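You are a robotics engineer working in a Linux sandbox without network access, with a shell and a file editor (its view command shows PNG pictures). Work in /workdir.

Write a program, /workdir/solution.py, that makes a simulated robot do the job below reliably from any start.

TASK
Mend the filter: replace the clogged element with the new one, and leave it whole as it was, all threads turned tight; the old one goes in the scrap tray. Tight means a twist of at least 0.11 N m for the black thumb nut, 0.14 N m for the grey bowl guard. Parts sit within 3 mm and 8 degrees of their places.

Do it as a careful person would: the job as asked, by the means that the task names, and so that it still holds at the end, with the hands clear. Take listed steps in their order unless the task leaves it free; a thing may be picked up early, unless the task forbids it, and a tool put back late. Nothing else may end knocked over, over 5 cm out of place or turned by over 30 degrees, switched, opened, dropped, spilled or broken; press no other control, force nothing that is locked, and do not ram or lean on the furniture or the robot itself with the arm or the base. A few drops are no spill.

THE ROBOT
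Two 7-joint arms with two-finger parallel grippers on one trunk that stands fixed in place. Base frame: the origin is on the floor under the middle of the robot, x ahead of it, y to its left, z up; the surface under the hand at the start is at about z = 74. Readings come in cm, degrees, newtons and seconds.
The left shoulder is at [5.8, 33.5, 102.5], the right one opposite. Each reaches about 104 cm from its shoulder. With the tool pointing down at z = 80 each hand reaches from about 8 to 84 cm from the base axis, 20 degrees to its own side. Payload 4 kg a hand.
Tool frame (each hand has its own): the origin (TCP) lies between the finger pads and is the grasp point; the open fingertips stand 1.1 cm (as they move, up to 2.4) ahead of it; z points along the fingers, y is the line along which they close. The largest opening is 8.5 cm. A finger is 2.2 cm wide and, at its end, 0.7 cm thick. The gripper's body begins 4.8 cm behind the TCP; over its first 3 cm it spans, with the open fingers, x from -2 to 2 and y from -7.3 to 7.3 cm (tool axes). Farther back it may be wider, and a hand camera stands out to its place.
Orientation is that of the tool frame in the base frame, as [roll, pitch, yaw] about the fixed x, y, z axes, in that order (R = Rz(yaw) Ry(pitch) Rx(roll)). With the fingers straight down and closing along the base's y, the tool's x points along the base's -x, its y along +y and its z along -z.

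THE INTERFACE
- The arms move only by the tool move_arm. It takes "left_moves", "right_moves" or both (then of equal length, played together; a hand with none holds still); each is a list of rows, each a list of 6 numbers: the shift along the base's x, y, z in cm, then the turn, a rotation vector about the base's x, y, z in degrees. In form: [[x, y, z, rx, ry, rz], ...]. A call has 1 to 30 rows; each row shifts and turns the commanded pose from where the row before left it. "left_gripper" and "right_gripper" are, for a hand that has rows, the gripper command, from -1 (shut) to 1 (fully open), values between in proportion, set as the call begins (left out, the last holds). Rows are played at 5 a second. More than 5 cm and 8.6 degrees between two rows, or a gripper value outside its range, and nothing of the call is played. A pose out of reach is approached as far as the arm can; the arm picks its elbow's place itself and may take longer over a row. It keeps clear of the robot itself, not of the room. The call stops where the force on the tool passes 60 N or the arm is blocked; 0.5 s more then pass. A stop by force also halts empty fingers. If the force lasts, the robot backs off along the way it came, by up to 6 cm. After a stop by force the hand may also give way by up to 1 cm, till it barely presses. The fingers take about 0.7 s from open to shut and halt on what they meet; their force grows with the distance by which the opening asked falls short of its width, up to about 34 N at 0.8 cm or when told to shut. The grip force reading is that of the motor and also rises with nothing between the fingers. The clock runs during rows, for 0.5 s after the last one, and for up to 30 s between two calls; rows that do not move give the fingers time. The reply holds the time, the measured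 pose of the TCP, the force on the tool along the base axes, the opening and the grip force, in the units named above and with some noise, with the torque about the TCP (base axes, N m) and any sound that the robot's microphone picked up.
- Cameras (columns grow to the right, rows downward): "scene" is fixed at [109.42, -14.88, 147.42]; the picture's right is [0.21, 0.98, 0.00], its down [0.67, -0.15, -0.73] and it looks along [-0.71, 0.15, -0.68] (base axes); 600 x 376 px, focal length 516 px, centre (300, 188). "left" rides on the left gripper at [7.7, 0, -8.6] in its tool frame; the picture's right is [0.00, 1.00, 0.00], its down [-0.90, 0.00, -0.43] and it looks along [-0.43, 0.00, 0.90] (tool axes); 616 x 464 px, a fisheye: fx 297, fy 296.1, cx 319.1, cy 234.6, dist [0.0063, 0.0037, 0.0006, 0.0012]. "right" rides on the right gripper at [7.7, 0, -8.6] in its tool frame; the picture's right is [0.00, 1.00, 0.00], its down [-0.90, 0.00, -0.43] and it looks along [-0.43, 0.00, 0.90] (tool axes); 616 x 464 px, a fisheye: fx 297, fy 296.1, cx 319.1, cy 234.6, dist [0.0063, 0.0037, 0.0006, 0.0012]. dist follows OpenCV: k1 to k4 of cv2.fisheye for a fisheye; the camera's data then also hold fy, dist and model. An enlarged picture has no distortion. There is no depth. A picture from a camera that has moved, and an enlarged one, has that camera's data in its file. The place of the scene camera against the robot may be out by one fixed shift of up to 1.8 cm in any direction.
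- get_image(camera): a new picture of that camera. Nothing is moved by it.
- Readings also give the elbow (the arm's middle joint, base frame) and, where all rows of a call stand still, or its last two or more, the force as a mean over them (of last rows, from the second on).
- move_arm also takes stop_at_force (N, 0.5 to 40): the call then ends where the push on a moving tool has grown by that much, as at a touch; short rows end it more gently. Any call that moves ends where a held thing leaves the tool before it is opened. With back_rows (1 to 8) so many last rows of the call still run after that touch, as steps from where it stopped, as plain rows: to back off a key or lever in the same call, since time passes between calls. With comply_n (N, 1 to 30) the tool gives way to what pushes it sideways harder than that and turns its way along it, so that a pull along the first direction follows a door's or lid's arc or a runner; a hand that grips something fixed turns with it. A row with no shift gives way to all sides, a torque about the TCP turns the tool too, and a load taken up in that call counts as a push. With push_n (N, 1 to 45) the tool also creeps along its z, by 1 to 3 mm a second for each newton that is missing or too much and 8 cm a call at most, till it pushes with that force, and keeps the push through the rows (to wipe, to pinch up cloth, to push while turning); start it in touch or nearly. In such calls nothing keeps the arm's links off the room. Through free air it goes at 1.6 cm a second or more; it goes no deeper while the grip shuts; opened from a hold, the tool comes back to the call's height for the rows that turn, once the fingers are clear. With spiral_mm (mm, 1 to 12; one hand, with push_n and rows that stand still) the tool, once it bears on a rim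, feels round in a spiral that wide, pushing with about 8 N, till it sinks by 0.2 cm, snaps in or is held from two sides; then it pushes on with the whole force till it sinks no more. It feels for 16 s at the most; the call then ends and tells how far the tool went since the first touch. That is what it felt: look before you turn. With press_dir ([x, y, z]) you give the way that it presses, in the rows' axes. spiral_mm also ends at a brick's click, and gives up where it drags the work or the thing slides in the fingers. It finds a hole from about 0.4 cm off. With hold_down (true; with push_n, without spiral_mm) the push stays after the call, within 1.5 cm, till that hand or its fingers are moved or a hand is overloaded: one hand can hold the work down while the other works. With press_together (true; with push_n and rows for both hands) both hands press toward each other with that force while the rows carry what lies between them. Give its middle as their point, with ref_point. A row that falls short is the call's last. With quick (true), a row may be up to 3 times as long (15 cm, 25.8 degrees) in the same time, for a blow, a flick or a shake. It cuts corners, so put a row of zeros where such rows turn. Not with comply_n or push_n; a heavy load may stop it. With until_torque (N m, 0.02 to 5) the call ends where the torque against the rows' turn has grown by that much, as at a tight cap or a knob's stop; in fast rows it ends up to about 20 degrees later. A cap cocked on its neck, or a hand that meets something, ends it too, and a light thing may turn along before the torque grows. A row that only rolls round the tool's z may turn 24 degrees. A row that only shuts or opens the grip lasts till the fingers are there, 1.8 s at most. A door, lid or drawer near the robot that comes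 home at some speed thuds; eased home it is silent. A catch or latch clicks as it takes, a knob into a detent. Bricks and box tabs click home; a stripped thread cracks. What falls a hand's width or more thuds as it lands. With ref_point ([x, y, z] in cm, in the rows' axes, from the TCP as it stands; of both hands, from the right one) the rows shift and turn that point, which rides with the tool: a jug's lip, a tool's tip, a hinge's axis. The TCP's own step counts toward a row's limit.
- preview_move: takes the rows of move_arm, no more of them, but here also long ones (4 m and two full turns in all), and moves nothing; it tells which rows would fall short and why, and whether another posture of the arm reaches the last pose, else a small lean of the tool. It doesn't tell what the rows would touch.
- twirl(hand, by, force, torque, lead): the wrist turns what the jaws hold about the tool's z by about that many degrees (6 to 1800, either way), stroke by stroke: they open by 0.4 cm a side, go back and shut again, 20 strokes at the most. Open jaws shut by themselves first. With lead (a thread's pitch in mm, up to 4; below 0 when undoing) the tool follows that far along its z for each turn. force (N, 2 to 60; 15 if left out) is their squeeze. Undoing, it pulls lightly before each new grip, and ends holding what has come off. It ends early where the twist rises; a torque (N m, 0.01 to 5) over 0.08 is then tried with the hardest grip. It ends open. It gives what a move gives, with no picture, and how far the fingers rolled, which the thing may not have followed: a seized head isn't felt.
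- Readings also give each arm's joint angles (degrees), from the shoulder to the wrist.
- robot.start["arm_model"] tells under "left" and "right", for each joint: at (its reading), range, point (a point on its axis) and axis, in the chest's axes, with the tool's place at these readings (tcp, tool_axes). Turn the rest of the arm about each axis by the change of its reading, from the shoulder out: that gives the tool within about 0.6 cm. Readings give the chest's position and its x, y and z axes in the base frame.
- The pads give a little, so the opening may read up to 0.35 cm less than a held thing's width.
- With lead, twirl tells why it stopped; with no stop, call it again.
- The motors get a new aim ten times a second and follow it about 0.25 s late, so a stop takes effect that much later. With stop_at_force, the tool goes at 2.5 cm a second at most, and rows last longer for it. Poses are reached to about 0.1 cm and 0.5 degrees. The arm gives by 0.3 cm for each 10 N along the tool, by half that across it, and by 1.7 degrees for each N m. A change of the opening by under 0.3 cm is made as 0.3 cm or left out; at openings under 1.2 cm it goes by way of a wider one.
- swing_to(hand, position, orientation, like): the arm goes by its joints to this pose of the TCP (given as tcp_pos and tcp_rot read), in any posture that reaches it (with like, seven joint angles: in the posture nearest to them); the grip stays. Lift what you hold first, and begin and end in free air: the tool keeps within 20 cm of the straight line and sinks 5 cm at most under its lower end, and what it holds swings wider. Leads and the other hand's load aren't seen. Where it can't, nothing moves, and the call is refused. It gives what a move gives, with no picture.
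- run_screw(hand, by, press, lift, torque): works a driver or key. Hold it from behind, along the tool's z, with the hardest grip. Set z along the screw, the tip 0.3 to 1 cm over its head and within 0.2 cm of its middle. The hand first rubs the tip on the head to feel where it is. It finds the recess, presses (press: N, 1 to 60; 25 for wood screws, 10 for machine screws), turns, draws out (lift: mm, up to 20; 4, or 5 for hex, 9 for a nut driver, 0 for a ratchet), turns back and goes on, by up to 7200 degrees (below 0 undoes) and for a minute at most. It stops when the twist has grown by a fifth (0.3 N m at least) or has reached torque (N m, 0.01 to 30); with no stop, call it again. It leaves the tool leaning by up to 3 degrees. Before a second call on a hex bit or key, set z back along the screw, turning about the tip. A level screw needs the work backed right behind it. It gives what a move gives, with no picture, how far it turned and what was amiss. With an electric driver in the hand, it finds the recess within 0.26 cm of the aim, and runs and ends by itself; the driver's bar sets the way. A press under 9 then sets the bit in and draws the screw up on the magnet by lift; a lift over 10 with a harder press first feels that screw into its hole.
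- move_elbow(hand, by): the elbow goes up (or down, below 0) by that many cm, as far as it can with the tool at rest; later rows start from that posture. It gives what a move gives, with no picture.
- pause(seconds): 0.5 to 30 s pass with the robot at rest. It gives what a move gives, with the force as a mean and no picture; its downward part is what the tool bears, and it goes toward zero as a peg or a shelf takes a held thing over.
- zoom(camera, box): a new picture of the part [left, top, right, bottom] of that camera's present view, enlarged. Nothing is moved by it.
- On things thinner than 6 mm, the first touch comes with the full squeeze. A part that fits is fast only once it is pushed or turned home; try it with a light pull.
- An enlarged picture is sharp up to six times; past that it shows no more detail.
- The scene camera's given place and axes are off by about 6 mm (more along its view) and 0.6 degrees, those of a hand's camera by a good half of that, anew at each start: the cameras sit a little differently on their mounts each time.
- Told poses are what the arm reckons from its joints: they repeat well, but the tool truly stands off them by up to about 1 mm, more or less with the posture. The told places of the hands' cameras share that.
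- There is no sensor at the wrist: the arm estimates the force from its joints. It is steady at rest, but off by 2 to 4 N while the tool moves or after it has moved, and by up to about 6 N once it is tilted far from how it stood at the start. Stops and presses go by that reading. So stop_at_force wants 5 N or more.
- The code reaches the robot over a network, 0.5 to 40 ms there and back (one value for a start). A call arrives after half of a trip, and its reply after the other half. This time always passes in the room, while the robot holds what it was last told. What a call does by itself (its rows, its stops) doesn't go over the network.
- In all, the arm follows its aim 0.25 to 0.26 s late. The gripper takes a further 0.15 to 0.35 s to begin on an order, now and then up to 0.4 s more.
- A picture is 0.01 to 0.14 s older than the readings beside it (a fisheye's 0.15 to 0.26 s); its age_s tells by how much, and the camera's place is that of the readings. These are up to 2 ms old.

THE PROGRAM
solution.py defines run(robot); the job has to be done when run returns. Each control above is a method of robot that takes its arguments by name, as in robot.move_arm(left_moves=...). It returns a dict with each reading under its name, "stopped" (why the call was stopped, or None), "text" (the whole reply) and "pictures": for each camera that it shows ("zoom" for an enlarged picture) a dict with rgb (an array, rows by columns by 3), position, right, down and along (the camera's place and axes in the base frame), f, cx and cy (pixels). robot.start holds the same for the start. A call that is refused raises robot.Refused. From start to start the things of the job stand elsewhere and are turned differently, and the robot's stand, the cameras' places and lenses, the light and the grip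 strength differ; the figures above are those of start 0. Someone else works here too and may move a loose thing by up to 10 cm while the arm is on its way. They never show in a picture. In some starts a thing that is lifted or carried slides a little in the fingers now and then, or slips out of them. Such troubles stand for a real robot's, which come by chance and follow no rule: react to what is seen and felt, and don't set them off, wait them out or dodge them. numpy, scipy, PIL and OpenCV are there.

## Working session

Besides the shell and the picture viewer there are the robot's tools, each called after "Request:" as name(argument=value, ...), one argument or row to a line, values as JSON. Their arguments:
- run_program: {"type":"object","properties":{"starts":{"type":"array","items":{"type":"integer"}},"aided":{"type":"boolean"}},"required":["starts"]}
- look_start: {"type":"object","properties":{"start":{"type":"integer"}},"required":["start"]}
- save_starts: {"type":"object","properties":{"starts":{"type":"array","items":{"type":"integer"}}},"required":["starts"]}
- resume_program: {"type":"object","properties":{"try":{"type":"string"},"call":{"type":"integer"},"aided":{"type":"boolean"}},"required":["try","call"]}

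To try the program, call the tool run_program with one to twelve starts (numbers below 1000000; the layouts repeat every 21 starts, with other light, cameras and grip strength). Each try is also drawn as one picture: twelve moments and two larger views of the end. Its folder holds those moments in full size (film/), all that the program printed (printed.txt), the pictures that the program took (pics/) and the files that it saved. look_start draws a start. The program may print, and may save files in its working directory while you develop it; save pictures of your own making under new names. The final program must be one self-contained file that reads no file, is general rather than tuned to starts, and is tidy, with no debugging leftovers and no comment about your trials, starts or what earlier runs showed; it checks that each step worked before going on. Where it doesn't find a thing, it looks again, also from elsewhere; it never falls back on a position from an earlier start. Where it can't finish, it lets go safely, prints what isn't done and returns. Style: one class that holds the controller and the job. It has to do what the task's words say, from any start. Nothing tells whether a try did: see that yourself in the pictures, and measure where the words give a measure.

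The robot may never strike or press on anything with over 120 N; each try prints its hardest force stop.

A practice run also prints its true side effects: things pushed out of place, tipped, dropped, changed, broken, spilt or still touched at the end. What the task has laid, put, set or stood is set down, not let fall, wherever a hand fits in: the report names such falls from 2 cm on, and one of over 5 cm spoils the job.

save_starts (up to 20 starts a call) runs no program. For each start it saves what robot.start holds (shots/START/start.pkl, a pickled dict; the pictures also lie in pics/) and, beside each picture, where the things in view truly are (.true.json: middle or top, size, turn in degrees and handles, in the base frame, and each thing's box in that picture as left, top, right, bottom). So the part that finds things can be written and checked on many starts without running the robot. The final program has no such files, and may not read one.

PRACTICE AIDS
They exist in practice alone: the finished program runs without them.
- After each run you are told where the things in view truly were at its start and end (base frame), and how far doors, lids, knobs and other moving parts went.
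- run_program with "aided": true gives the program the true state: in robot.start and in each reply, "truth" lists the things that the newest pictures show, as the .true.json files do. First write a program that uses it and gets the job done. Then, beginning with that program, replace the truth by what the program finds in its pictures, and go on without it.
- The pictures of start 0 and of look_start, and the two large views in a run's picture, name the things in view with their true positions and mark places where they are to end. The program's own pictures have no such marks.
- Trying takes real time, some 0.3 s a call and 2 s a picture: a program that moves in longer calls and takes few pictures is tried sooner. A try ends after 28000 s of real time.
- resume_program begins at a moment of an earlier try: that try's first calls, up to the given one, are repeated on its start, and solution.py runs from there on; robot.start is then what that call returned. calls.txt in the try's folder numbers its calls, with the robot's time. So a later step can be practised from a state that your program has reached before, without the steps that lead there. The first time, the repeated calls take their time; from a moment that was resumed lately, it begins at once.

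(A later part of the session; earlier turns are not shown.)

```bash
cd /workdir; ls; ls dev; wc -l dev/main.py; sed -n 1,330p dev/main.py
```

```text
dev
pics
runs
shots
solution.py
start0
aided.py
base.py
cal.pkl
col.py
data.py
ds.py
e1.py
e2.py
e3.py
e4.py
e5.py
e6.py
e7.py
e8.py
e9.py
geo.py
lie.py
log.py
main.py
main_019.py
mock.py
mont.py
pick.py
show.sh
t1.py
t10.py
t11.py
t12.py
t2.py
t3.py
t4.py
t5.py
t6.py
t7.py
t8.py
t9.py
vis.py
x1.py
x2.py
944 dev/main.py
"""Replaces the clogged element of an air filter, using the right arm and its hand camera.

Lengths are in cm and angles in degrees, in the base frame. A part's place is the middle
of its foot. The hand's posture is a yaw and a tilt about the closing line, which thus
stays level. Parts are found by the circular edges of their tops.
"""
from collections import namedtuple
from functools import partial

import cv2
import numpy as np
from scipy import ndimage
from scipy.optimize import least_squares
from scipy.spatial.transform import Rotation

UP = np.array([0.0, 0.0, 1.0])
STILL = [0.0] * 6

# body: (radius, from, to) of the cylinders that it is made of; width: between the fingers;
# grip: height of the TCP over the foot; seat: height of the foot over the bench when fitted;
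# over: height of what it is fitted over; rings: (radius, height) of its top's edges, holes with
# a radius below 0; face: radii of the top between which it has the colour given by red (level)
# and blue (share of red); thread: (pitch, turns, torque to aim at).
Part = namedtuple('Part', 'name radius height body width grip seat over rings face red blue thread')
GUARD = Part('bowl guard', 2.8, 7.8, ((2.8, 0, 1.4), (2.38, 1.4, 7.8)), 4.76, 6.8, 4.76, 13.4,
             ((2.38, 7.8), (-1.14, 7.8)), (1.4, 2.1), (35, 225), (0.5, 1.25), (0.2, 2, 0.24))
COVER = Part('filter cover', 2.0, 8.8, ((2.0, 0, 7.6), (0.43, 7.6, 8.8)), 3.96, 6.6, 4.6, 11.1,
             ((1.955, 7.6), (0.43, 8.8)), (0.9, 1.7), (70, 256), (0.2, 0.95), None)
NUT = Part('thumb nut', 1.15, 1.2, ((1.13, 0, 1.2),), 2.24, 2.55, 9.9, 10.8,
           ((1.11, 1.21),), (0.45, 0.9), (0, 85), (0.3, 1.4), (0.1, 6, 0.18))
BAFFLE = Part('baffle', 1.55, 0.9, ((1.55, 0, 0.9),), 3.05, 2.5, 9.0, 10.8,
              ((1.55, 0.84),), (0.6, 1.3), (10, 170), (1.1, 5.0), None)
NEW = Part('new element', 1.25, 3.2, ((1.23, 0, 3.2),), 2.46, 3.4, 5.8, 10.8,
           ((1.218, 3.2), (-0.852, 3.2)), (0.9, 1.18), (110, 256), (0.52, 1.2), None)
OLD = NEW._replace(name='clogged element', red=(30, 200), blue=(0.2, 0.7))

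NOMINAL_BENCH = 74.0
TRAY_SIDES, TRAY_FLOOR, TRAY_HEIGHT = (9.7, 11.7), 0.4, 2.8
FINGER_REACH = 2.4      # from the TCP to the tips of nearly shut fingers
FINGER_WIDTH = 2.2
WRIST_LENGTH = 31.0     # from the wrist's middle to the TCP
ARM_REACH = 72.3        # from the shoulder to the wrist's middle
YAW_RANGE = 135         # either way from the arm's heading
TURNS = range(-YAW_RANGE, YAW_RANGE + 1, 15)
SIDE_TURNS = (-105, -90, -75, -60, -45, 45, 60, 75, 90, 105)
STROKE = 245            # one turn of the wrist on a thread
TRAVEL_HEIGHT = 17.0    # of the empty hand over the bench
LOOK_HEIGHT = 4.5       # of the TCP over a part for a close look
SEATED = 0.3
ATTEMPTS = 6
MAP_CELLS, MAP_STEP = 76, 0.5
SURVEY_POINTS = ((46, -11), (48, -1), (44, 12), (46, -26), (34, -6))


def tool_axes(yaw, tilt):
    """The tool frame with its x toward yaw and the fingers tilted that way from straight down."""
    return Rotation.from_euler('ZXY', [yaw, 180, tilt], degrees=True).as_matrix()


def at(point, height):
    return np.array([point[0], point[1], height], float)


def level(bearing):
    return np.array([np.cos(np.radians(bearing)), np.sin(np.radians(bearing)), 0])


def apart(a, b):
    """The level distance between points, or arrays of points."""
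    return np.linalg.norm(np.asarray(a)[..., :2] - np.asarray(b)[..., :2], axis=-1)


def project(pic, points):
    """Pixel coordinates of points in a pinhole or fisheye picture."""
    rays = points - pic['position']
    x, y, z = rays @ pic['right'], rays @ pic['down'], rays @ pic['along']
    if pic.get('model') == 'fisheye':
        side = np.hypot(x, y) + 1e-9
        angle = np.arctan2(side, z)
        gain = angle * np.polyval([*pic['dist'][::-1], 1], angle ** 2) / side
    else:
        gain = 1 / z
    return pic['cx'] + pic['f'] * gain * x, pic['cy'] + pic.get('fy', pic['f']) * gain * y


def sample(pic, points):
    """The colours that a picture shows at a 2-D array of points."""
    columns, rows = (np.float32(c - 0.5) for c in project(pic, points))
    return cv2.remap(np.float32(pic['rgb']), columns, rows, cv2.INTER_LINEAR)


def grid(centre, cells, step):
    """A level square of points, reaching so many cells from its centre."""
    x, y = np.mgrid[-cells:cells + 1, -cells:cells + 1] * step
    return centre + np.stack([x, y, np.zeros_like(x)], -1)


def edge_field(plan):
    """Edges as cosine and sine of twice their normal's angle, of length 1 where they are clear."""
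    gx, gy = np.gradient(cv2.GaussianBlur(np.log(plan + 20), (0, 0), 0.8), axis=(0, 1))
    energy = (gx * gx + gy * gy).sum(-1) + 0.04 ** 2
    return np.dstack([(gx * gx - gy * gy).sum(-1) / energy, (2 * gx * gy).sum(-1) / energy])


def ring_scores(pic, part, centre, cells, step, scale=1.0):
    """How well (up to 1) the part, standing at each point of a grid, fits in edges and colour."""
    margin = int(part.radius * scale / step) + 3
    x, y = np.mgrid[-margin:margin + 1, -margin:margin + 1]
    distance, twice = np.hypot(x, y) * step / scale, 2 * np.arctan2(y, x)
    plans = [sample(pic, grid(centre + h * UP, cells + margin, step)) for _, h in part.rings]
    scores = 0
    for (radius, _), plan in zip(part.rings, plans):
        band = np.exp(-((distance - abs(radius)) / step) ** 2)
        template = np.dstack([band * np.cos(twice), band * np.sin(twice)]) / band.sum()
        scores += cv2.matchTemplate(np.float32(edge_field(plan)), np.float32(template), cv2.TM_CCORR)
    face = np.float32((distance >= part.face[0]) & (distance <= part.face[1]))
    colour = cv2.filter2D(plans[0], -1, face / face.sum())[margin:-margin, margin:-margin]
    red, blue = colour[..., 0], colour[..., 2] / (colour[..., 0] + 1)
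    right_colour = ((part.red[0] <= red) & (red <= part.red[1])
                    & (part.blue[0] <= blue) & (blue <= part.blue[1]))
    return scores / len(part.rings) * right_colour


def outline(part, eyes):
    """The outline of a part lying along x, as each eye sees it on the level of the part's axis.

    Yields its pieces as complex numbers from the part's middle, one row for each eye.
    """
    x, y, z = eyes.T[..., None]
    facing = np.arctan2(y, z)
    pieces = [(radius, np.linspace(low, high, int(8 * (high - low) / part.height) + 3) - part.height / 2,
               facing + sign * np.arccos(radius / np.hypot(y, z)))
              for radius, low, high in part.body for sign in (-1, 1)]
    for radius, end in ((part.body[0][0], -part.height / 2), (part.body[-1][0], part.height / 2)):
        pieces.append((radius, end, facing + np.pi * (x / end > 1) + np.linspace(-1.2, 1.2, 7)))
    for radius, along, angle in pieces:
        gain = z / (z - radius * np.cos(angle))
        yield x + (along - x) * gain + 1j * (y + (radius * np.sin(angle) - y) * gain)


def match_lying(pic, part, middles, bearings, step):
    """The score (up to 1), middle and bearing of the lying pose that fits the edges best."""
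    centre = (middles.min(0) + middles.max(0)) / 2
    cells = int((abs(middles - centre).max() + part.height + part.radius) / step)
    edges = edge_field(sample(pic, grid(centre, cells, step))) @ [1, -1j]
    offsets = (middles - centre) @ [[1], [1j], [0]]
    matches = []
    for bearing in bearings:
        fits = []
        for piece in outline(part, Rotation.from_euler('z', -bearing, degrees=True).apply(pic['position'] - middles)):
            piece = (offsets + piece * np.exp(1j * np.radians(bearing))) / step
            run, spots = np.diff(piece), (piece[:, 1:] + piece[:, :-1]) / 2
            index = tuple(np.clip(np.int32(c + cells + 0.5), 0, 2 * cells) for c in (spots.real, spots.imag))
            fits.append(-(edges[index] * run / run.conj()).real)
        matches.append((*best_of(np.hstack(fits).mean(1), middles), bearing))
    return max(matches, key=lambda match: match[0])


def best_of(scores, points):
    index = np.unravel_index(scores.argmax(), scores.shape)
    return scores[index], points[index]


def fit_rings(pic, part, foot, scale):
    """Refines a part's place and apparent scale; also gives the share of its outline that fits."""
    away = foot - pic['position']
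    angles = np.arctan2(away[1], away[0]) + np.linspace(-1.85, 1.85, 75)
    outward = np.stack([np.cos(angles), np.sin(angles), 0 * angles], -1)
    across = np.linspace(-0.3, 0.3, 61)
    change = np.array([0, 0, scale - 1.0])
    for window in (0.22, 0.1, 0.05):
        terms, shifts, weights = [], [], []
        for radius, height in part.rings:
            term = np.c_[outward[:, :2], np.full(len(angles), radius)]
            radii = radius + (term @ change)[:, None] + across
            profile = np.log(sample(pic, foot + height * UP + outward[:, None] * radii[..., None]) + 20)
            slope = np.linalg.norm(np.gradient(cv2.GaussianBlur(profile, (9, 1), 1.5), axis=1), axis=-1)
            edge = np.arange(len(angles)), (slope * np.exp(-0.5 * (across / window) ** 2)).argmax(1)
            terms.append(term)
            shifts.append(radii[edge] - radius)
            weights.append(slope[edge] / (slope[edge] + 0.01))
        terms, shifts, weights = map(np.concatenate, (terms, shifts, weights))
        for tolerance in window / np.array([1, 2, 3, 3]):
            weighted = terms.T * weights / (1 + ((shifts - terms @ change) / tolerance) ** 2) ** 2
            change = np.linalg.solve(weighted @ terms + 1e-3 * np.eye(3), weighted @ shifts)
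    support = np.mean(weights * (abs(shifts - terms @ change) < 0.03))
    return foot + at(change, 0), 1 + change[2], support


def locate(pic, part, near, reach=1.8):
    """The place of a part that stands near a point, its distance taken from its size; or None."""
    step = 0.08
    cells = int(reach / step)
    points = grid(near, cells, step)
    matches = [(*best_of(ring_scores(pic, part, near, cells, step, scale), points), scale)
               for scale in (0.92, 0.96, 1.0, 1.04, 1.08)]
    score, foot, scale = max(matches, key=lambda match: match[0])
    if score < 0.55:
        return None
    foot, scale, support = fit_rings(pic, part, foot, scale)
    if support < 0.4:
        return None
    top = part.rings[0][1] * UP
    return pic['position'] + (foot + top - pic['position']) / scale - top


def is_red(plan):
    red, green, blue = np.moveaxis(plan, -1, 0)
    return (green - blue < 0.29 * (red - blue)) & (blue < 0.6 * red) & (red > 60)


def hand_spheres(opening):
    """The hand, its camera and the wrist as rows of x, y, z and radius in the tool frame."""
    side = opening / 2
    fingers = [[0, sign * y, z, radius] for sign in (-1, 1) for y, z, radius in (
        (side + 0.2, 1.4, 1.0), (side + 0.7, -0.5, 1.3), (side + 1.4, -3, 1.6), (3.4 + side / 2, -6, 2))]
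    return np.array(fingers + [[0, 0, -8.5, 4], [7.7, 0, -9.8, 2.6], [0, 0, -13, 4.5],
                               [0, 0, -20, 6.5], [0, 0, -30, 6]])


class FilterMender:
    """The arm's controller and the job. A step that goes wrong raises RuntimeError."""

    def __init__(self, robot):
        self.robot = robot
        self.state = robot.start
        self.shoulder = (np.array(self.state['chest position'])
                         + np.array(self.state['arm_model']['right']['point'][1]) @ self.state['chest axes'])
        self.adopt_pose()
        camera = self.state['pictures']['right']
        self.lens = dict(camera, position=(camera['position'] - self.tcp) @ self.axes,
                         **{k: camera[k] @ self.axes for k in ('right', 'down', 'along')})
        self.lens_turn = np.zeros(3)
        self.bench = NOMINAL_BENCH
        self.axis = None            # the point of the bench under the filter's middle
        self.tray = None            # the point of the bench under the tray's middle
        self.tray_rim = None
        self.cells = self.room = self.ground = self.fixtures = None
        self.places = {}            # where each loose part was last known to be
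        self.fitted = [OLD, BAFFLE, NUT, COVER, GUARD]
        self.mistakes = []          # (part, place) of sightings that a close look disproved
        self.bumps = []             # columns where the fingers met something
        self.held = None
        self.hold = np.zeros(3)     # the point on which the held part is to rest, in the tool frame
        self.hold_tilt = 0.0        # the hand's tilt at which it rests on that point

    # ---- Arm ----

    @property
    def tcp(self):
        return np.array(self.state['right_tcp_pos'], float)

    @property
    def axes(self):
        return Rotation.from_euler('xyz', self.state['right_tcp_rot'], degrees=True).as_matrix()

    @property
    def foot(self):
        return self.tcp + self.axes @ self.hold

    def heading(self, point):
        return np.degrees(np.arctan2(point[1] - self.shoulder[1], point[0] - self.shoulder[0]))

    def reaches(self, point, yaw, tilt):
        wrist = point - WRIST_LENGTH * tool_axes(yaw, tilt)[:, 2]
        return np.linalg.norm(wrist - self.shoulder) < ARM_REACH

    def adopt_pose(self):
        """Takes the measured pose as the commanded one, as the robot does after a stop."""
        self.aim, self.aim_axes = self.tcp, self.axes
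        closing = self.axes[:, 1]
        yaw = np.degrees(np.arctan2(closing[0], -closing[1]))
        rough = self.heading(self.tcp) + self.state['right_joint angles'][6]
        self.yaw = rough + (yaw - rough + 180) % 360 - 180
        self.tilt = np.degrees(np.arcsin(self.axes[2, 0]))

    def play(self, rows, **options):
        """Plays rows on the right arm; True if they ended early at a touch that was asked for."""
        stopped = None
        while rows and not stopped:
            batch, rows = np.array(rows[:30], float), rows[30:]
            self.state = self.robot.move_arm(right_moves=batch.tolist(), **options)
            stopped = self.state['stopped']
            for row in batch:
                self.aim = self.aim + row[:3]
                self.aim_axes = Rotation.from_rotvec(row[3:], degrees=True).as_matrix() @ self.aim_axes
        if stopped or 'push_n' in options:
            self.adopt_pose()
        if self.held and (self.state['right_grip_width'] < self.held.width - 0.5
                          or 'left the tool' in (stopped or '')):
            self.places[self.held], self.held = at(self.foot, self.bench), None
            raise RuntimeError('it slipped out of the fingers')
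        if stopped and 'stop_at_force' not in options and 'push_n' not in options:
            raise RuntimeError(stopped)
        return bool(stopped)

    def move(self, point, yaw=None, tilt=None, step=3.0, rest=0, **options):
        """Takes the TCP along a straight line, the hand turning evenly on the way."""
        start = np.array([self.yaw, self.tilt])
        end = np.array([self.yaw if yaw is None else yaw, self.tilt if tilt is None else tilt])
        shift = point - self.aim
        count = int(max(np.linalg.norm(shift) / step, abs(end - start).sum() / 7.5)) + 1
        rows, before = [], self.aim_axes
        for posture in np.linspace(start, end, count + 1)[1:]:
            after = tool_axes(*posture)
            rows.append([*shift / count, *Rotation.from_matrix(after @ before.T).as_rotvec(degrees=True)])
            before = after
        self.yaw, self.tilt = end
        return self.play(rows + [STILL] * rest, **options)

    def settle(self, point, yaw=None, tilt=None):
        """Works off the small difference between the measured pose and the one wanted."""
        self.yaw = self.yaw if yaw is None else yaw
        self.tilt = self.tilt if tilt is None else tilt
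        wanted = tool_axes(self.yaw, self.tilt)
        for _ in range(3):
            shift = point - self.tcp
            turn = Rotation.from_matrix(wanted @ self.axes.T).as_rotvec(degrees=True)
            if np.linalg.norm(shift) < 0.05 and np.linalg.norm(turn[:2]) < 0.3:
                break
            if np.linalg.norm(shift) > 1.5:
                raise RuntimeError('the hand does not get to its place')
            self.play([[*shift, *turn]])
            self.aim, self.aim_axes = point, wanted

    def roll(self, angle, rise=0.0):
        """Turns the upright hand about its own axis, anticlockwise from above."""
        count = int(abs(angle) / 23.5) + 1
        self.yaw += angle
        self.play([[0, 0, rise / count, 0, 0, angle / count]] * count)
```

```bash
cd /workdir; sed -n 330,680p dev/main.py
```

```text
        self.play([[0, 0, rise / count, 0, 0, angle / count]] * count)

    def open_to(self, opening):
        self.play([STILL], right_gripper=float(np.clip(opening / 4.25 - 1, -1, 1)))

    def close_on(self, part):
        self.open_to(0)
        if abs(self.state['right_grip_width'] - part.width) > 0.3:
            raise RuntimeError('it is not between the fingers')

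    def hand_for(self, foot, yaw, tilt):
        """Where the TCP has to be for the held part to stand at foot."""
        return foot - tool_axes(yaw, tilt) @ self.hold

    def rise(self):
        """Goes straight up until hand and load clear everything on the bench."""
        height = self.held.over + 1.3 + np.linalg.norm(self.hold) if self.held else TRAVEL_HEIGHT
        if self.bench + height > self.tcp[2] + 0.2:
            self.move(at(self.aim, self.bench + height), step=1.5 if self.held else 3.0)

    def travel(self, point, yaw, tilt=0.0):
        """Goes to a point by way of a safe height, unwieldy tilts left off, and comes to rest."""
        if apart(point, self.aim) > 1 or abs(yaw - self.yaw) + abs(tilt - self.tilt) > 10:
            self.rise()
            if not -12 < self.tilt < 40:
                self.move(self.aim, tilt=0)
            if not -12 < tilt < 40:
                self.move(at(point, self.aim[2]), yaw, 0)
        if point[2] < self.aim[2] - 0.2:
            self.move(at(point, self.aim[2]), yaw, tilt)
        self.move(point, yaw, tilt, rest=2)

    def approach(self, point, yaw, tilt, slack=0.0):
        """Lowers the open hand round a part; a touch within slack of the end is taken for the ground."""
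        if self.move(point, yaw, tilt, step=0.8, stop_at_force=9):
            if self.tcp[2] > point[2] + slack or not slack:
                self.bumps += [[*(self.tcp + self.axes @ tip[:3])[:2], 0.2, self.tcp[2] - self.bench]
                               for tip in hand_spheres(self.state['right_grip_width'])[[0, 4]]]
                raise RuntimeError('the fingers met something')
            point = at(point, self.tcp[2] + 0.2)
        self.settle(point)

    def sink(self, foot, yaw, tilt):
        """Lowers the held part toward foot until it is borne; gives the height left over."""
        self.move(self.hand_for(foot - 0.9 * UP, yaw, tilt), yaw, tilt, step=0.5, stop_at_force=6)
        return self.foot[2] - foot[2]

    def release(self):
        part, self.held = self.held, None
        self.places[part] = self.foot
        self.open_to(part.width + 1.6)

    # ---- Looking ----

    def picture(self, around=None, radius=0.0):
        """The hand camera's view, whole or enlarged round a point, with its calibrated pose."""
        if around is None:
            pic = self.robot.get_image(camera='right')['pictures']['right']
        else:
            point = (around - self.tcp) @ self.axes
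            half = max(40, self.lens['f'] * radius / np.linalg.norm(point - self.lens['position']))
            size = np.array(self.lens['rgb'].shape[1::-1])
            middle = np.clip(project(self.lens, point), half, size - half)
            box = [int(v) for v in (*middle - half, *middle + half)]
            pic = self.robot.zoom(camera='right', box=box)['pictures']['zoom']
        turn = Rotation.from_rotvec(self.axes @ self.lens_turn).as_matrix()
        return dict(pic, position=self.tcp + self.axes @ self.lens['position'],
                    **{k: turn @ pic[k] for k in ('right', 'down', 'along')})

    def measure(self, part, near):
        """The place of a part from an enlarged picture taken where the hand is; or None."""
        return locate(self.picture(near + part.rings[0][1] * UP, part.radius + 1.6), part, near)

    def sight_line(self, part, foot):
        """The line of sight to a part's top, per cm of height: along it, a measure is least sure."""
        ray = foot + part.rings[0][1] * UP - self.tcp - self.axes @ self.lens['position']
        return ray / ray[2]

    def onto_level(self, part, foot, height):
        """Moves a measured place to the height at which the part stands, if it is close to that."""
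        if abs(foot[2] - height) > SEATED:
            return foot
        return foot + self.sight_line(part, foot) * (height - foot[2])

    def seat(self, part):
        return self.axis + part.seat * UP

    def find_on_filter(self, part):
        """The place of a part on the filter, seated or caught higher up; or None."""
        point = self.seat(part) + (part.height + LOOK_HEIGHT) * UP
        self.open_to(part.width + 2)
        self.travel(point, np.clip(self.yaw, *self.heading(point) + np.array([-1, 1]) * YAW_RANGE))
        for gap in np.arange(0.3, part.over - part.seat, 2.0):
            foot = self.measure(part, self.seat(part) + gap * UP)
            if foot is None or apart(foot, self.axis) > 0.7 or foot[2] < self.seat(part)[2] - 0.5:
                continue
            if not part.thread:
                return self.onto_level(part, foot, self.seat(part)[2])
            line = self.sight_line(part, foot)
            return foot + line * ((self.axis - foot)[:2] @ line[:2]) / (line[:2] @ line[:2])
        return None

    def find_filter(self):
        """Finds the guard's top where two views agree on it; gives the views."""
        centre, cells, step = np.array([55, -5, self.bench + GUARD.seat]), 280, 0.12
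        views, scores = [], []
        for point in SURVEY_POINTS:
            self.move(at(point, self.bench + 34), 175, -10, rest=2)
            views.append(self.picture())
            scores.append(ndimage.maximum_filter(ring_scores(views[-1], GUARD, centre, cells, step), 9))
            if len(views) > 1:
                agreed = ndimage.uniform_filter(np.sort(scores, axis=0)[-2], 5)
                score, foot = best_of(agreed, grid(centre, cells, step))
                if score > 0.5:
                    self.axis = at(foot, self.bench)
                    return views
        raise RuntimeError('the filter was not found')

    def calibrate(self):
        """Fixes the filter's axis, the bench's height and the camera's mount; gives the views.

        The camera circles the guard's top, so that the errors of its mount turn with the hand.
        """
        views, sightings = [], []
        heading, top = self.heading(self.axis), GUARD.height * UP
        self.move(at(self.axis, self.bench + 21), heading + YAW_RANGE, 0)
        for turn, height in ((135, 20), (45, 16.5), (-45, 20), (-135, 16.5)):
            self.move(at(self.axis, self.bench + height), heading + turn, rest=2)
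            views.append(self.picture())
            foot = self.measure(GUARD, self.seat(GUARD))
            if foot is not None:
                sightings.append((self.tcp, self.axes, (foot + top - self.tcp) @ self.axes))
        if len(sightings) < 3:
            raise RuntimeError('the guard could not be measured')

        def misfit(guess, height):
            shift, turn, xy = np.split(guess, [3, 6])
            terms = [shift / 0.4, turn / 0.007]
            for tcp, axes, seen in sightings:
                mount = self.lens['position']
                ray = axes @ Rotation.from_rotvec(turn).apply(seen - mount)
                miss = tcp + axes @ (mount + shift) + ray - at(xy, height)
                along = miss @ ray / (ray @ ray) * ray
                terms.append((miss - along) / 0.02 + along / 0.08)
            return np.concatenate(terms)

        def solve():
            height = self.seat(GUARD)[2] + GUARD.height
            return least_squares(misfit, np.r_[np.zeros(6), self.axis[:2]], args=(height,)).x

        self.feel_bench_height(solve()[6:])
        shift, self.lens_turn, xy = np.split(solve(), [3, 6])
        self.lens['position'] = self.lens['position'] + shift
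        self.axis = at(xy, self.bench)
        return views

    def feel_bench_height(self, xy):
        """Touches the guard's top with both fingertips, either side of the cover's nipple."""
        tips = GUARD.seat + GUARD.height + FINGER_REACH - 0.07
        self.open_to(3.0)
        self.move(at(xy, self.aim[2]))
        if not self.move(at(xy, self.bench + tips - 2), step=0.3, stop_at_force=6):
            raise RuntimeError('the guard was not felt')
        self.bench = self.tcp[2] - tips
        self.rise()

    def find_tray(self, views, near):
        """Notes the middle and the rim of the red tray; False if no view shows it whole."""
        points = grid(at(near, self.bench + TRAY_HEIGHT), MAP_CELLS, MAP_STEP)
        found = []
        for view in views:
            labels, count = ndimage.label(ndimage.binary_opening(is_red(sample(view, points))))
            if count:
                patch = points[labels == np.bincount(labels.ravel())[1:].argmax() + 1]
                box = cv2.minAreaRect(np.float32(patch[:, :2]))
                found.append((abs(np.sort(box[1]) - TRAY_SIDES).sum(), box))
        misfit, box = min(found, default=(np.inf, None))
        if misfit > 4:
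            return False
        corners = cv2.boxPoints(box)
        self.tray = at(box[0], self.bench)
        self.tray_rim = np.linspace(corners, np.roll(corners, 1, axis=0), 12).reshape(-1, 2)
        return True

    def map_bench(self, views):
        """Marks as free what is yellowish like bare bench in any view, and guesses the height of the rest.

        What is pale is the leaflet, which leans back from its lower edge; what is dark is the floor.
        """
        self.cells = grid(self.axis, MAP_CELLS, MAP_STEP)
        radius = apart(self.cells, self.axis)
        plans = np.array([sample(view, self.cells) for view in views])
        orange, pale = (np.max([plan / (np.percentile(plan[radius < 20], 80) + 1) for plan in shade], axis=0)
                        for shade in (plans[..., 1] - plans[..., 2], plans[..., 1]))
        free = ndimage.binary_opening(ndimage.median_filter(orange, 3) > 0.74, iterations=2)
        free |= apart(self.cells, self.places[NEW]) < 2
        self.room = ndimage.distance_transform_edt(free & (ndimage.median_filter(orange, 5) > 0.8)) * MAP_STEP
        free |= (apart(self.cells, self.tray) < 8) & (radius > 5)
        inside = ndimage.distance_transform_edt(~free) * MAP_STEP
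        leaflet = ndimage.uniform_filter(np.float32(~free & (pale > 0.85)), 21) > 0.15
        heights = np.select([radius < 5, radius < 9, leaflet], [4.8, 2.0, np.minimum(2.2 * inside, 27)])
        columns = np.dstack([self.cells[..., :2], np.full_like(heights, 0.4), heights])
        self.fixtures = columns[::2, ::2][(~free & (heights > 0))[::2, ::2]]
        self.ground = (inside < 2) | (radius < 9)

    def may_hold(self, part, points):
        """Which points are on or near bare bench and not known to hold something else."""
        possible = np.ones(points.shape[:-1], bool)
        if self.ground is not None:
            index = (points[..., :2] - self.axis[:2]) / MAP_STEP + MAP_CELLS
            possible &= ndimage.map_coordinates(self.ground, np.moveaxis(index, -1, 0), order=0)
        for mistaken, place in self.mistakes:
            if mistaken is part:
                possible &= apart(points, place) > 1
        return possible

    def spot(self, part, views, near):
        """The likeliest place of a part that stands on the bench within sight; or None."""
        centre, cells, step = at(near, self.bench), 250, 0.12
        points = grid(centre, cells, step)
        scores = np.max([ring_scores(view, part, centre, cells, step) for view in views], axis=0)
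        score, foot = best_of(scores * self.may_hold(part, points), points)
        return foot if score > (0.55 if part in (GUARD, COVER) else 0.72) else None

    def spot_lying(self, part, view):
        """The likeliest place of a part that lies on its side within sight; or None."""
        step = 0.25 if part.height > 5 else 0.15
        points = grid(at(self.tcp, self.bench + part.radius), int(22 / step), step)
        middles = points[self.may_hold(part, points) & (apart(points, self.axis) > 3 + part.radius)]
        score, middle, _ = match_lying(view, part, middles, np.arange(0, 180, 2 / step), 0.8 * step)
        return middle if score > 0.55 else None

    def inspect(self, part, near):
        """The middle and the axis of a part, from a look straight down on it; or None."""
        def hand_at(yaw, tilt):
            return at(near - tool_axes(yaw, tilt) @ self.lens['position'], self.bench + TRAVEL_HEIGHT)

        _, yaw, tilt = self.best_posture(part, hand_at, self.postures(near))
        self.travel(hand_at(yaw, tilt), yaw, tilt)
        pic = self.picture(at(near, self.bench + part.radius), part.height / 2 + part.radius + 2)
        middles = grid(at(near, self.bench + part.radius), 12, 0.15).reshape(-1, 3)
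        _, middle, bearing = match_lying(pic, part, middles, np.arange(0, 360, 5), 0.12)
        middles = grid(middle, 6, 0.04).reshape(-1, 3)
        lying, middle, bearing = match_lying(pic, part, middles, bearing + np.arange(-8, 9), 0.06)
        foot = locate(pic, part, at(near, self.bench))
        standing = 0 if foot is None else ring_scores(pic, part, foot, 2, 0.06).max()
        self.scores = lying, standing
        if max(lying, standing) < 0.55:
            return None
        return (middle, level(bearing)) if lying > standing else (foot + part.height / 2 * UP, UP)

    def search(self, part):
        """Finds a part that may have fallen; gives its middle and its axis."""
        near = self.places[part]
        self.open_to(part.width + 1.6)
        for view in self.look_around(near):
            for guess in (self.spot(part, [view], near), self.spot_lying(part, view)):
                pose = None if guess is None else self.inspect(part, guess)
                if pose is not None:
                    self.places[part] = at(pose[0], self.bench)
                    return pose
                if guess is not None:
                    self.mistakes.append((part, guess))
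        raise RuntimeError('it was not found')

    def look_around(self, near):
        """Yields views of the bench, first from over a point, then from elsewhere."""
        stations = [(near, None), (near, -100), (near, 100)]
        if self.room is not None:
            open_bench = self.cells[self.room > 3]
            for angle in np.radians([180, 270, 0, 90, 225, 315]):
                wish = self.axis[:2] + 17 * np.array([np.cos(angle), np.sin(angle)])
                stations.append((open_bench[apart(open_bench, wish).argmin()], 0))
        for point, turn in stations:
            point = at(point, self.bench + 19)
            while not self.reaches(point, 0, 0):
                point += at(self.shoulder - point, 0) * 0.02
            heading = self.heading(point)
            yaw = np.clip(self.yaw, heading - YAW_RANGE, heading + YAW_RANGE) if turn is None else heading + turn
            self.travel(point, yaw)
            yield self.picture()

    def survey(self):
        """Finds the filter, the new element and the tray, and maps the bench between them."""
        shift = (np.array([24, 33, self.bench + 42]) - self.state['left_tcp_pos']) / 12
        self.state = self.robot.move_arm(left_moves=[[*shift.tolist(), 0, 0, 5]] * 12)
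        views = self.find_filter() + self.calibrate()
        more_views = self.look_around(self.axis)
        while True:
            self.places[NEW] = self.spot(NEW, views, self.axis)
            if self.places[NEW] is not None and self.find_tray(views, self.axis):
                return self.map_bench(views)
            views.append(next(more_views, None))
            if views[-1] is None:
                raise RuntimeError('the new element or the tray was not found')

    # ---- Planning ----

    def obstacles(self, but):
        """What is on the bench, but for one part, as columns: rows of x, y, radius and height."""
        columns = [[*self.axis[:2], 2.6, 6.0], [*self.axis[:2], 0.4, 10.8]]
        columns += [[*self.axis[:2], p.radius, p.seat + p.height] for p in self.fitted if p is not but]
        columns += [[*place[:2], p.radius, p.height] for p, place in self.places.items() if p is not but]
        columns += [[*point, 0.3, TRAY_HEIGHT] for point in self.tray_rim]
        return np.vstack([self.fixtures, columns + self.bumps])

    def grip_point(self, part, foot, yaw, tilt):
        """The TCP for a grip with the ends of the fingers, which keep above the part's foot."""
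        height = part.grip - 2 + 0.9 * abs(np.sin(np.radians(tilt)))
        return foot + height * UP - 2 * tool_axes(yaw, tilt)[:, 2]

    def postures(self, point, turns=TURNS, tilts=range(0, 36, 7)):
        """Postures of the hand near a point as rows of yaw, tilt and cost."""
        return [(self.heading(point) + turn, tilt, 0.06 * tilt) for turn in turns for tilt in tilts]

    def best_posture(self, part, hand_at, postures):
        """The clearance, yaw and tilt of the posture that suits best, the TCP being hand_at(yaw, tilt)."""
        columns = self.obstacles(but=part)
        spheres = hand_spheres(part.width + 1.6)
        rated = []
        for yaw, tilt, cost in postures:
            point = hand_at(yaw, tilt)
            if all(self.reaches(at(point, z), yaw, tilt) for z in (point[2], self.bench + part.over + part.grip + 1.3)):
                centres = point + spheres[:, :3] @ tool_axes(yaw, tilt).T
                near = columns[apart(columns, centres[-3]) < 25]
                beside = np.maximum(apart(centres[:, None], near) - near[:, 2], 0)
                above = np.maximum(centres[:, None, 2] - self.bench - near[:, 3], 0)
                clearance = (np.hypot(beside, above) - spheres[:, 3:]).min(initial=9)
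                rated.append((min(clearance, 2) - cost - 0.001 * abs(yaw - self.yaw), clearance, yaw, tilt))
        if not rated:
            raise RuntimeError('it is out of reach')
        return max(rated)[1:]

    def free_places(self, part):
        """Yields places for a part, first those near the filter that leave room round everything."""
        tall = part.height > 5
        cost = apart(self.cells, self.axis) + 8 * np.maximum(part.radius + 3.5 - self.room, 0)
        neighbours = [(self.axis, 13 if tall else 11), (self.tray, 14 if tall else 11)]
        neighbours += [(place, 11.5 if tall or p.height > 5 else 8)
                       for p, place in self.places.items() if p is not part]
        for place, distance in neighbours:
            cost += 6 * np.maximum(distance - apart(self.cells, place), 0)
        cost[(self.room < part.radius + 1) | (apart(self.cells, self.shoulder) > 67)] = np.inf
        while np.isfinite(cost).any():
            place = best_of(-cost, self.cells)[1]
            yield place
            cost[apart(self.cells, place) < 2] = np.inf

    # ---- Handling ----

    def take_hold(self, part, foot, tilt):
```

```bash
cd /workdir; sed -n 680,1100p dev/main.py; cat dev/log.py; cat dev/x2.py
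```

```text
    def take_hold(self, part, foot, tilt):
        """Notes a part as held; the fingers have centred it along their closing line."""
        self.held, self.hold, self.hold_tilt = part, (foot - self.tcp) @ self.axes * [1, 0, 1], tilt
        self.places.pop(part, None)
        if part in self.fitted:
            self.fitted.remove(part)

    def pick(self, part):
        """Finds a part on the bench and grips it."""
        self.open_to(part.width + 1.6)
        near = self.places[part]
        foot = next((f for f in (self.spot(part, [view], near) for view in self.look_around(near))
                     if f is not None), None)
        if foot is None:
            raise RuntimeError('it was not found standing on the bench')
        self.places[part] = foot
        clearance, yaw, tilt = self.best_posture(part, partial(self.grip_point, part, foot), self.postures(foot))
        if clearance < -0.7:
            raise RuntimeError('there is no room for the hand')
        self.travel(foot + (part.height + LOOK_HEIGHT) * UP, yaw, tilt)
        seen = self.measure(part, foot)
        if seen is None:
            self.mistakes.append((part, foot))
            raise RuntimeError('it is no longer where it was seen')
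        self.places[part] = seen = self.onto_level(part, seen, self.bench)
        self.move(at(self.grip_point(part, seen, yaw, tilt), self.aim[2]))
        self.approach(self.grip_point(part, seen, yaw, tilt), yaw, tilt)
        self.close_on(part)
        self.take_hold(part, seen, tilt)

    def set_down(self, place, yaw, tilt):
        """Sets the held part down at a place, by touch."""
        part = self.held
        self.travel(self.hand_for(place + 2.5 * UP, yaw, tilt), yaw, tilt)
        gap = self.sink(place, yaw, tilt)
        if gap > 1.2:
            gap = self.sink(place, yaw, tilt)
        if not -0.55 < gap < 1.2:
            self.room[apart(self.cells, place) < 4] = 0
            raise RuntimeError('it did not come to rest on a level surface')
        self.release()
        self.move(at(self.aim, max(self.aim[2], place[2] + part.height) + LOOK_HEIGHT), rest=2)

    def park(self, turns=TURNS):
        """Sets the held part down at a free place of the bench."""
        for place in self.free_places(self.held):
            postures = self.postures(place, turns if self.hold_tilt < 40 else SIDE_TURNS, [self.hold_tilt])
            clearance, yaw, tilt = self.best_posture(self.held, partial(self.hand_for, place), postures)
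            if clearance > 1:
                return self.set_down(place, yaw, tilt)
        raise RuntimeError('there is no free place on the bench')

    def check_standing(self, part):
        if self.measure(part, self.places[part]) is None:
            raise RuntimeError('it is not standing where it was set down')

    def turn_over(self, part, middle, axis):
        """Gives a part a quarter turn toward upright, or else lays it where that is easier."""
        grip = middle + max(part.rings[0][1] - part.height / 2 - 1.5, 0.3) * axis

        def hand_at(yaw, tilt):
            lean = np.radians(tilt)
            depth = (grip[2] - self.bench - 0.15 - FINGER_WIDTH / 2 * abs(np.sin(lean))) / np.cos(lean)
            shift = -0.7 * level(yaw) * (part.height < 2 and axis[2] != 0)
            return grip + shift + (min(depth, 1.4) - FINGER_REACH) * tool_axes(yaw, tilt)[:, 2]

        heading = self.heading(middle)
        if axis[2]:
            postures = self.postures(middle, tilts=[-30])
        else:
            turn = (np.degrees(np.arctan2(axis[1], axis[0])) - heading + 180) % 360 - 180
            postures = [(heading + turn, tilt, 0.03 * (tilt + 30)) for tilt in (-30, -20)]
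            postures += [(heading + t, tilt, 1.3 + 0.02 * tilt) for t in (turn - 180, turn, turn + 180)
                         for tilt in (0, 15, 30)]
            postures = [p for p in postures if abs(p[0] - heading) < YAW_RANGE + 15]
        clearance, yaw, tilt = self.best_posture(part, hand_at, postures)
        self.travel(hand_at(yaw, tilt) + (2 * part.radius + 1) * UP, yaw, tilt)
        self.approach(hand_at(yaw, tilt), yaw, tilt, slack=1.0)
        self.close_on(part)
        down = -level(yaw) if tilt < 0 else -UP
        extent = part.height / 2 if abs(down @ axis) > 0.5 else part.radius
        self.take_hold(part, middle + extent * down, 60 if tilt < 0 else tilt)
        self.park(SIDE_TURNS if tilt < 0 else (-105, -90, 90, 105))

    def stand_up(self, part):
        """Finds a part that is off the filter and brings it upright."""
        for _ in range(4):
            middle, axis = self.search(part)
            if axis[2] > 0:
                return
            self.turn_over(part, middle, axis)
        raise RuntimeError('it does not come to stand')

    def unscrew(self, part, foot):
        """Turns a part anticlockwise, stroke by stroke, until a light pull lifts it."""
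        pitch, turns, _ = part.thread
        point = at(self.axis, foot[2] + part.grip)
        to_go = turns * 360 if foot[2] < self.seat(part)[2] + SEATED else 0
        highest = self.seat(part)[2] + part.grip + pitch * turns + 0.05
        yaw = self.heading(point) - STROKE / 2
        self.roll(yaw - self.yaw)
        self.approach(point, yaw, 0)
        for _ in range(int(turns * 360 / STROKE) + 5):
            self.close_on(part)
            rise = np.clip(highest - point[2], 0, pitch * STROKE / 360)
            self.roll(STROKE, rise)
            point, to_go = point + rise * UP, to_go - STROKE
            if to_go < 0:
                before = self.tcp[2]
                self.play([[0, 0, 0.12, 0, 0, 0]] * 3 + [STILL] * 2)
                if self.tcp[2] - before > 0.22 and self.state['right_force'][2] > -3.5:
                    return
                self.play([[0, 0, -0.12, 0, 0, 0]] * 3)
            self.open_to(part.width + 1.2)
            self.roll(-STROKE)
            self.settle(point)
        raise RuntimeError('it does not come off its thread')

    def lift_off(self, part, foot):
        """Takes a part that is at foot off the filter."""
        gap = foot[2] - self.seat(part)[2]
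        if part.thread and gap < part.thread[0] * part.thread[1] + SEATED:
            self.unscrew(part, foot)
            foot = self.tcp - part.grip * UP
        else:
            self.approach(foot + part.grip * UP, self.yaw, 0)
            self.close_on(part)
        self.take_hold(part, foot, 0)
        self.rise()

    def insert(self):
        """Lowers the held part onto the filter, feeling for the way in where it catches."""
        part, tilt = self.held, self.hold_tilt
        yaw = self.yaw if tilt else self.heading(self.axis) + 90
        rest = self.seat(part) + (part.thread[0] * part.thread[1] if part.thread else 0) * UP
        above = self.hand_for(at(rest, self.bench + part.over + 1.3), yaw, tilt)
        self.travel(above, yaw, tilt)
        self.settle(above)
        gap = self.sink(rest, yaw, tilt)
        for width in (2, 3, 4):
            if gap < 0.15:
                break
            self.play([STILL] * 2, push_n=8, spiral_mm=width, press_dir=[0, 0, -1])
            gap = self.foot[2] - rest[2]
        if gap > 0.8:
            raise RuntimeError('it does not go in')
        self.release()

    def tighten(self, part, foot):
        """Runs a part down its thread and turns it until the wrist feels the torque."""
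        pitch, turns, torque = part.thread
        lowest = self.seat(part)[2] + part.grip
        angle = 360 * np.clip((foot[2] - self.seat(part)[2]) / pitch + 1, 0.5, turns) - 50
        strokes = int(angle / STROKE) + 1
        stroke = angle / strokes
        point = at(self.axis, lowest + pitch * (angle + 50) / 360)
        yaw = self.heading(point) + STROKE / 2
        self.roll(yaw - self.yaw)
        self.approach(point, yaw, 0)
        for _ in range(strokes):
            self.close_on(part)
            self.roll(-stroke, -pitch * stroke / 360 - 0.08)
            point = point - pitch * stroke / 360 * UP
            self.open_to(part.width + 1.2)
            self.roll(stroke)
            self.settle(point)
        self.roll(-STROKE / 3)
        self.settle(point)
        for _ in range(4):
            self.state = self.robot.twirl(hand='right', by=360, force=30, torque=torque, lead=10 * pitch)
            self.adopt_pose()
            if 'rose to the torque' in (self.state['stopped'] or ''):
                return
            self.settle(at(self.axis, lowest), tilt=0)
        raise RuntimeError('it does not get tight')

    # ---- The job ----

    def is_at_filter(self, part):
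        return part in self.fitted or apart(self.places[part], self.axis) < 3

    def get(self, part):
        """Takes a part in hand, from the filter or from the bench."""
        foot = self.find_on_filter(part) if self.is_at_filter(part) else None
        if foot is not None:
            return self.lift_off(part, foot)
        self.places.setdefault(part, self.axis)
        self.pick(part)

    def take_off(self, part):
        self.get(part)
        self.park()
        self.check_standing(part)

    def look_for_tray(self):
        if not any(self.find_tray([view], self.tray) for view in self.look_around(self.tray)):
            raise RuntimeError('the tray was not found')

    def scrap(self, part):
        self.get(part)
        self.look_for_tray()
        place = self.tray + TRAY_FLOOR * UP
        self.set_down(place, *self.best_posture(part, partial(self.hand_for, place), self.postures(place))[1:])
        self.check_standing(part)
        self.look_for_tray()
        if apart(self.places[part], self.tray) > 3.5:
            raise RuntimeError('it is not in the tray')

    def put_on(self, part):
        """Fits a part, tightens it if it has a thread, and looks that it is seated."""
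        slack = SEATED + (part.thread[0] * part.thread[1] if part.thread else 0)
        foot = self.find_on_filter(part) if self.is_at_filter(part) else None
        if foot is None or foot[2] > self.seat(part)[2] + slack:
            if foot is None:
                self.pick(part)
            else:
                self.lift_off(part, foot)
            self.insert()
            foot = self.find_on_filter(part)
        if part.thread and foot is not None and foot[2] < self.seat(part)[2] + slack:
            self.tighten(part, foot)
            foot = self.find_on_filter(part)
        if foot is None or abs(foot[2] - self.seat(part)[2]) > SEATED:
            raise RuntimeError('it is not seated')
        self.places.pop(part)
        self.fitted.append(part)

    def get_clear(self):
        """Sets down whatever is held and takes the open hand up and away."""
        for _ in range(3):
            try:
                if self.held:
                    self.park()
                if self.state['right_grip_width'] < 7.5:
                    self.open_to(self.state['right_grip_width'] + 2)
                return self.rise()
            except (RuntimeError, self.robot.Refused) as trouble:
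                print(f'While getting clear: {trouble}.')

    def persist(self, step, part):
        for _ in range(ATTEMPTS):
            try:
                return step(part)
            except (RuntimeError, self.robot.Refused) as trouble:
                print(f'The {part.name}: {trouble}.')
                self.get_clear()
        raise RuntimeError(f'gave up on the {part.name}')

    def run(self):
        steps = [('take off', self.take_off, part) for part in (GUARD, COVER, NUT, BAFFLE)]
        steps += [('scrap', self.scrap, OLD)]
        steps += [('fit', self.put_on, part) for part in (NEW, BAFFLE, NUT, COVER, GUARD)]
        try:
            self.survey()
            while steps:
                self.persist(*steps[0][1:])
                steps.pop(0)
            print('Done: the new element is in, the threads are tight, the old element is in the tray.')
        except (RuntimeError, self.robot.Refused) as trouble:
            print(f'Stopped: {trouble}. Not done:', ', '.join(f'{s[0]} the {s[2].name}' for s in steps))
        self.get_clear()


def run(robot):
    FilterMender(robot).run()


# ---------------- development only ----------------
import json, time
np.set_printoptions(precision=2, suppress=True, linewidth=200)
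class Spy:
    def __init__(self, robot): self._r = robot; self.last = robot.start
    def __getattr__(self, n):
        f = getattr(self._r, n)
        if n in ('start', 'Refused'): return f
        def g(**k):
            self.last = f(**k); return self.last
        return g
class Dev(FilterMender):
    LOG = []
    def say(self, *a):
        self.lines.append(' '.join(['%6.1f' % self.state['clock'], *map(str, a)]))
        open('dev.txt', 'w').write('\n'.join(self.lines) + '\n')
    def __init__(self, robot):
        self.lines = []; self.pics = []
        super().__init__(Spy(robot))
    def picture(self, *a):
        pic = super().picture(*a)
        self.truth = self.robot.last.get('truth')
        self.pics.append({k: (v.tolist() if hasattr(v, 'tolist') else v) for k, v in pic.items() if k != 'rgb'} | dict(clock=self.state['clock'], tcp=self.tcp.tolist(), rot=self.state['right_tcp_rot'], truth=self.truth))
        json.dump(self.pics, open('pics.json', 'w'))
        return pic
    def play(self, rows, **k):
        try:
            return super().play(rows, **k)
        finally:
            s = self.state
            if s['stopped'] or 'push_n' in k:
                self.say('   stop', self.tcp, s['right_force'], s['right_grip_width'], (s['stopped'] or '').split('): ')[-1][:40], {a: b for a, b in s.items() if not a.startswith(('left', 'right', 'chest', 'text', 'truth', 'pictures', 'clock', 'stopped')) and 'times;' not in a} or '')
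def _wrap(name):
    f = getattr(FilterMender, name)
    def g(self, *a, **k):
        sh = lambda x: x.name if isinstance(x, Part) else '..' if isinstance(x, list) else 'f' if callable(x) or isinstance(x, (dict, range)) else np.hstack(x) if isinstance(x, tuple) else round(x, 2) if isinstance(x, float) else x
        t = time.process_time()
        try:
            r = f(self, *a, **k)
        except Exception as e:
            self.say(name, *map(sh, a), 'RAISED', repr(e)); raise
        extra = ''
        if name == 'calibrate': extra = (self.axis, self.lens['position'], np.degrees(self.lens_turn))
        if name == 'find_on_filter' and r is not None: extra = ('gap', r - self.seat(a[0]))
        if name == 'take_hold': extra = (self.hold, self.state['right_grip_width'], self.state['right_finger_force'])
        if name == 'inspect': extra = (np.array(self.scores), [(t['centre'], t['tilt'], t['yaw']) for t in self.truth or [] if a[0].name in t['name']])
        if name in ('sink', 'turn_over'): extra = np.int32(self.state['right_joint angles'])
        if name == 'find_tray': extra = self.tray
        if name == 'tighten': extra = (self.tcp, self.state.get('fingers rolled'), self.state.get('strokes'))
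        self.say(name, *map(sh, a), '->', sh(r), extra, '' if time.process_time() - t < 3 else 'cpu %.0f' % (time.process_time() - t))
        return r
    setattr(Dev, name, g)
for _n in 'find_filter calibrate measure find_on_filter spot find_tray take_hold sink unscrew tighten release spot_lying inspect turn_over stand_up'.split():
    if hasattr(FilterMender, _n): _wrap(_n)
def run(robot):
    Dev(robot).run()
class X(Dev):
    def run(self):
        self.survey()
        for p in (GUARD, COVER, NUT, BAFFLE): self.persist(self.take_off, p)
        self.persist(self.scrap, OLD)
        for p in (NUT, BAFFLE, NEW, COVER, GUARD):
            try:
                self.say('=== LAY', p.name)
                m, a = self.search(p); self.turn_over(p, m, a)
                top = -level(self.yaw)
                m, a = self.search(p)
                if p in (NUT, BAFFLE) and not a[2]:
                    self.say('FLIP', a @ top)
                    a = -a * np.sign(a @ top)
                    for _ in range(2):
                        y0 = np.degrees(np.arctan2(a[1], a[0]))
                        self.turn_over(p, m, a)
                        if self.hold_tilt > 40: break
                        want = level(self.yaw) * np.sign(a @ level(self.picked_yaw))
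                        m, a = self.search(p); a = a * np.sign(a @ want)
                self.stand_up(p)
            except RuntimeError as e:
                self.say('FAILED', e); self.get_clear()
        for p in (NEW, BAFFLE, NUT, COVER, GUARD): self.persist(self.put_on, p)
        self.get_clear()
    def take_hold(self, *a):
        self.picked_yaw = self.yaw; super().take_hold(*a)
def run(robot):
    X(robot).run()
```

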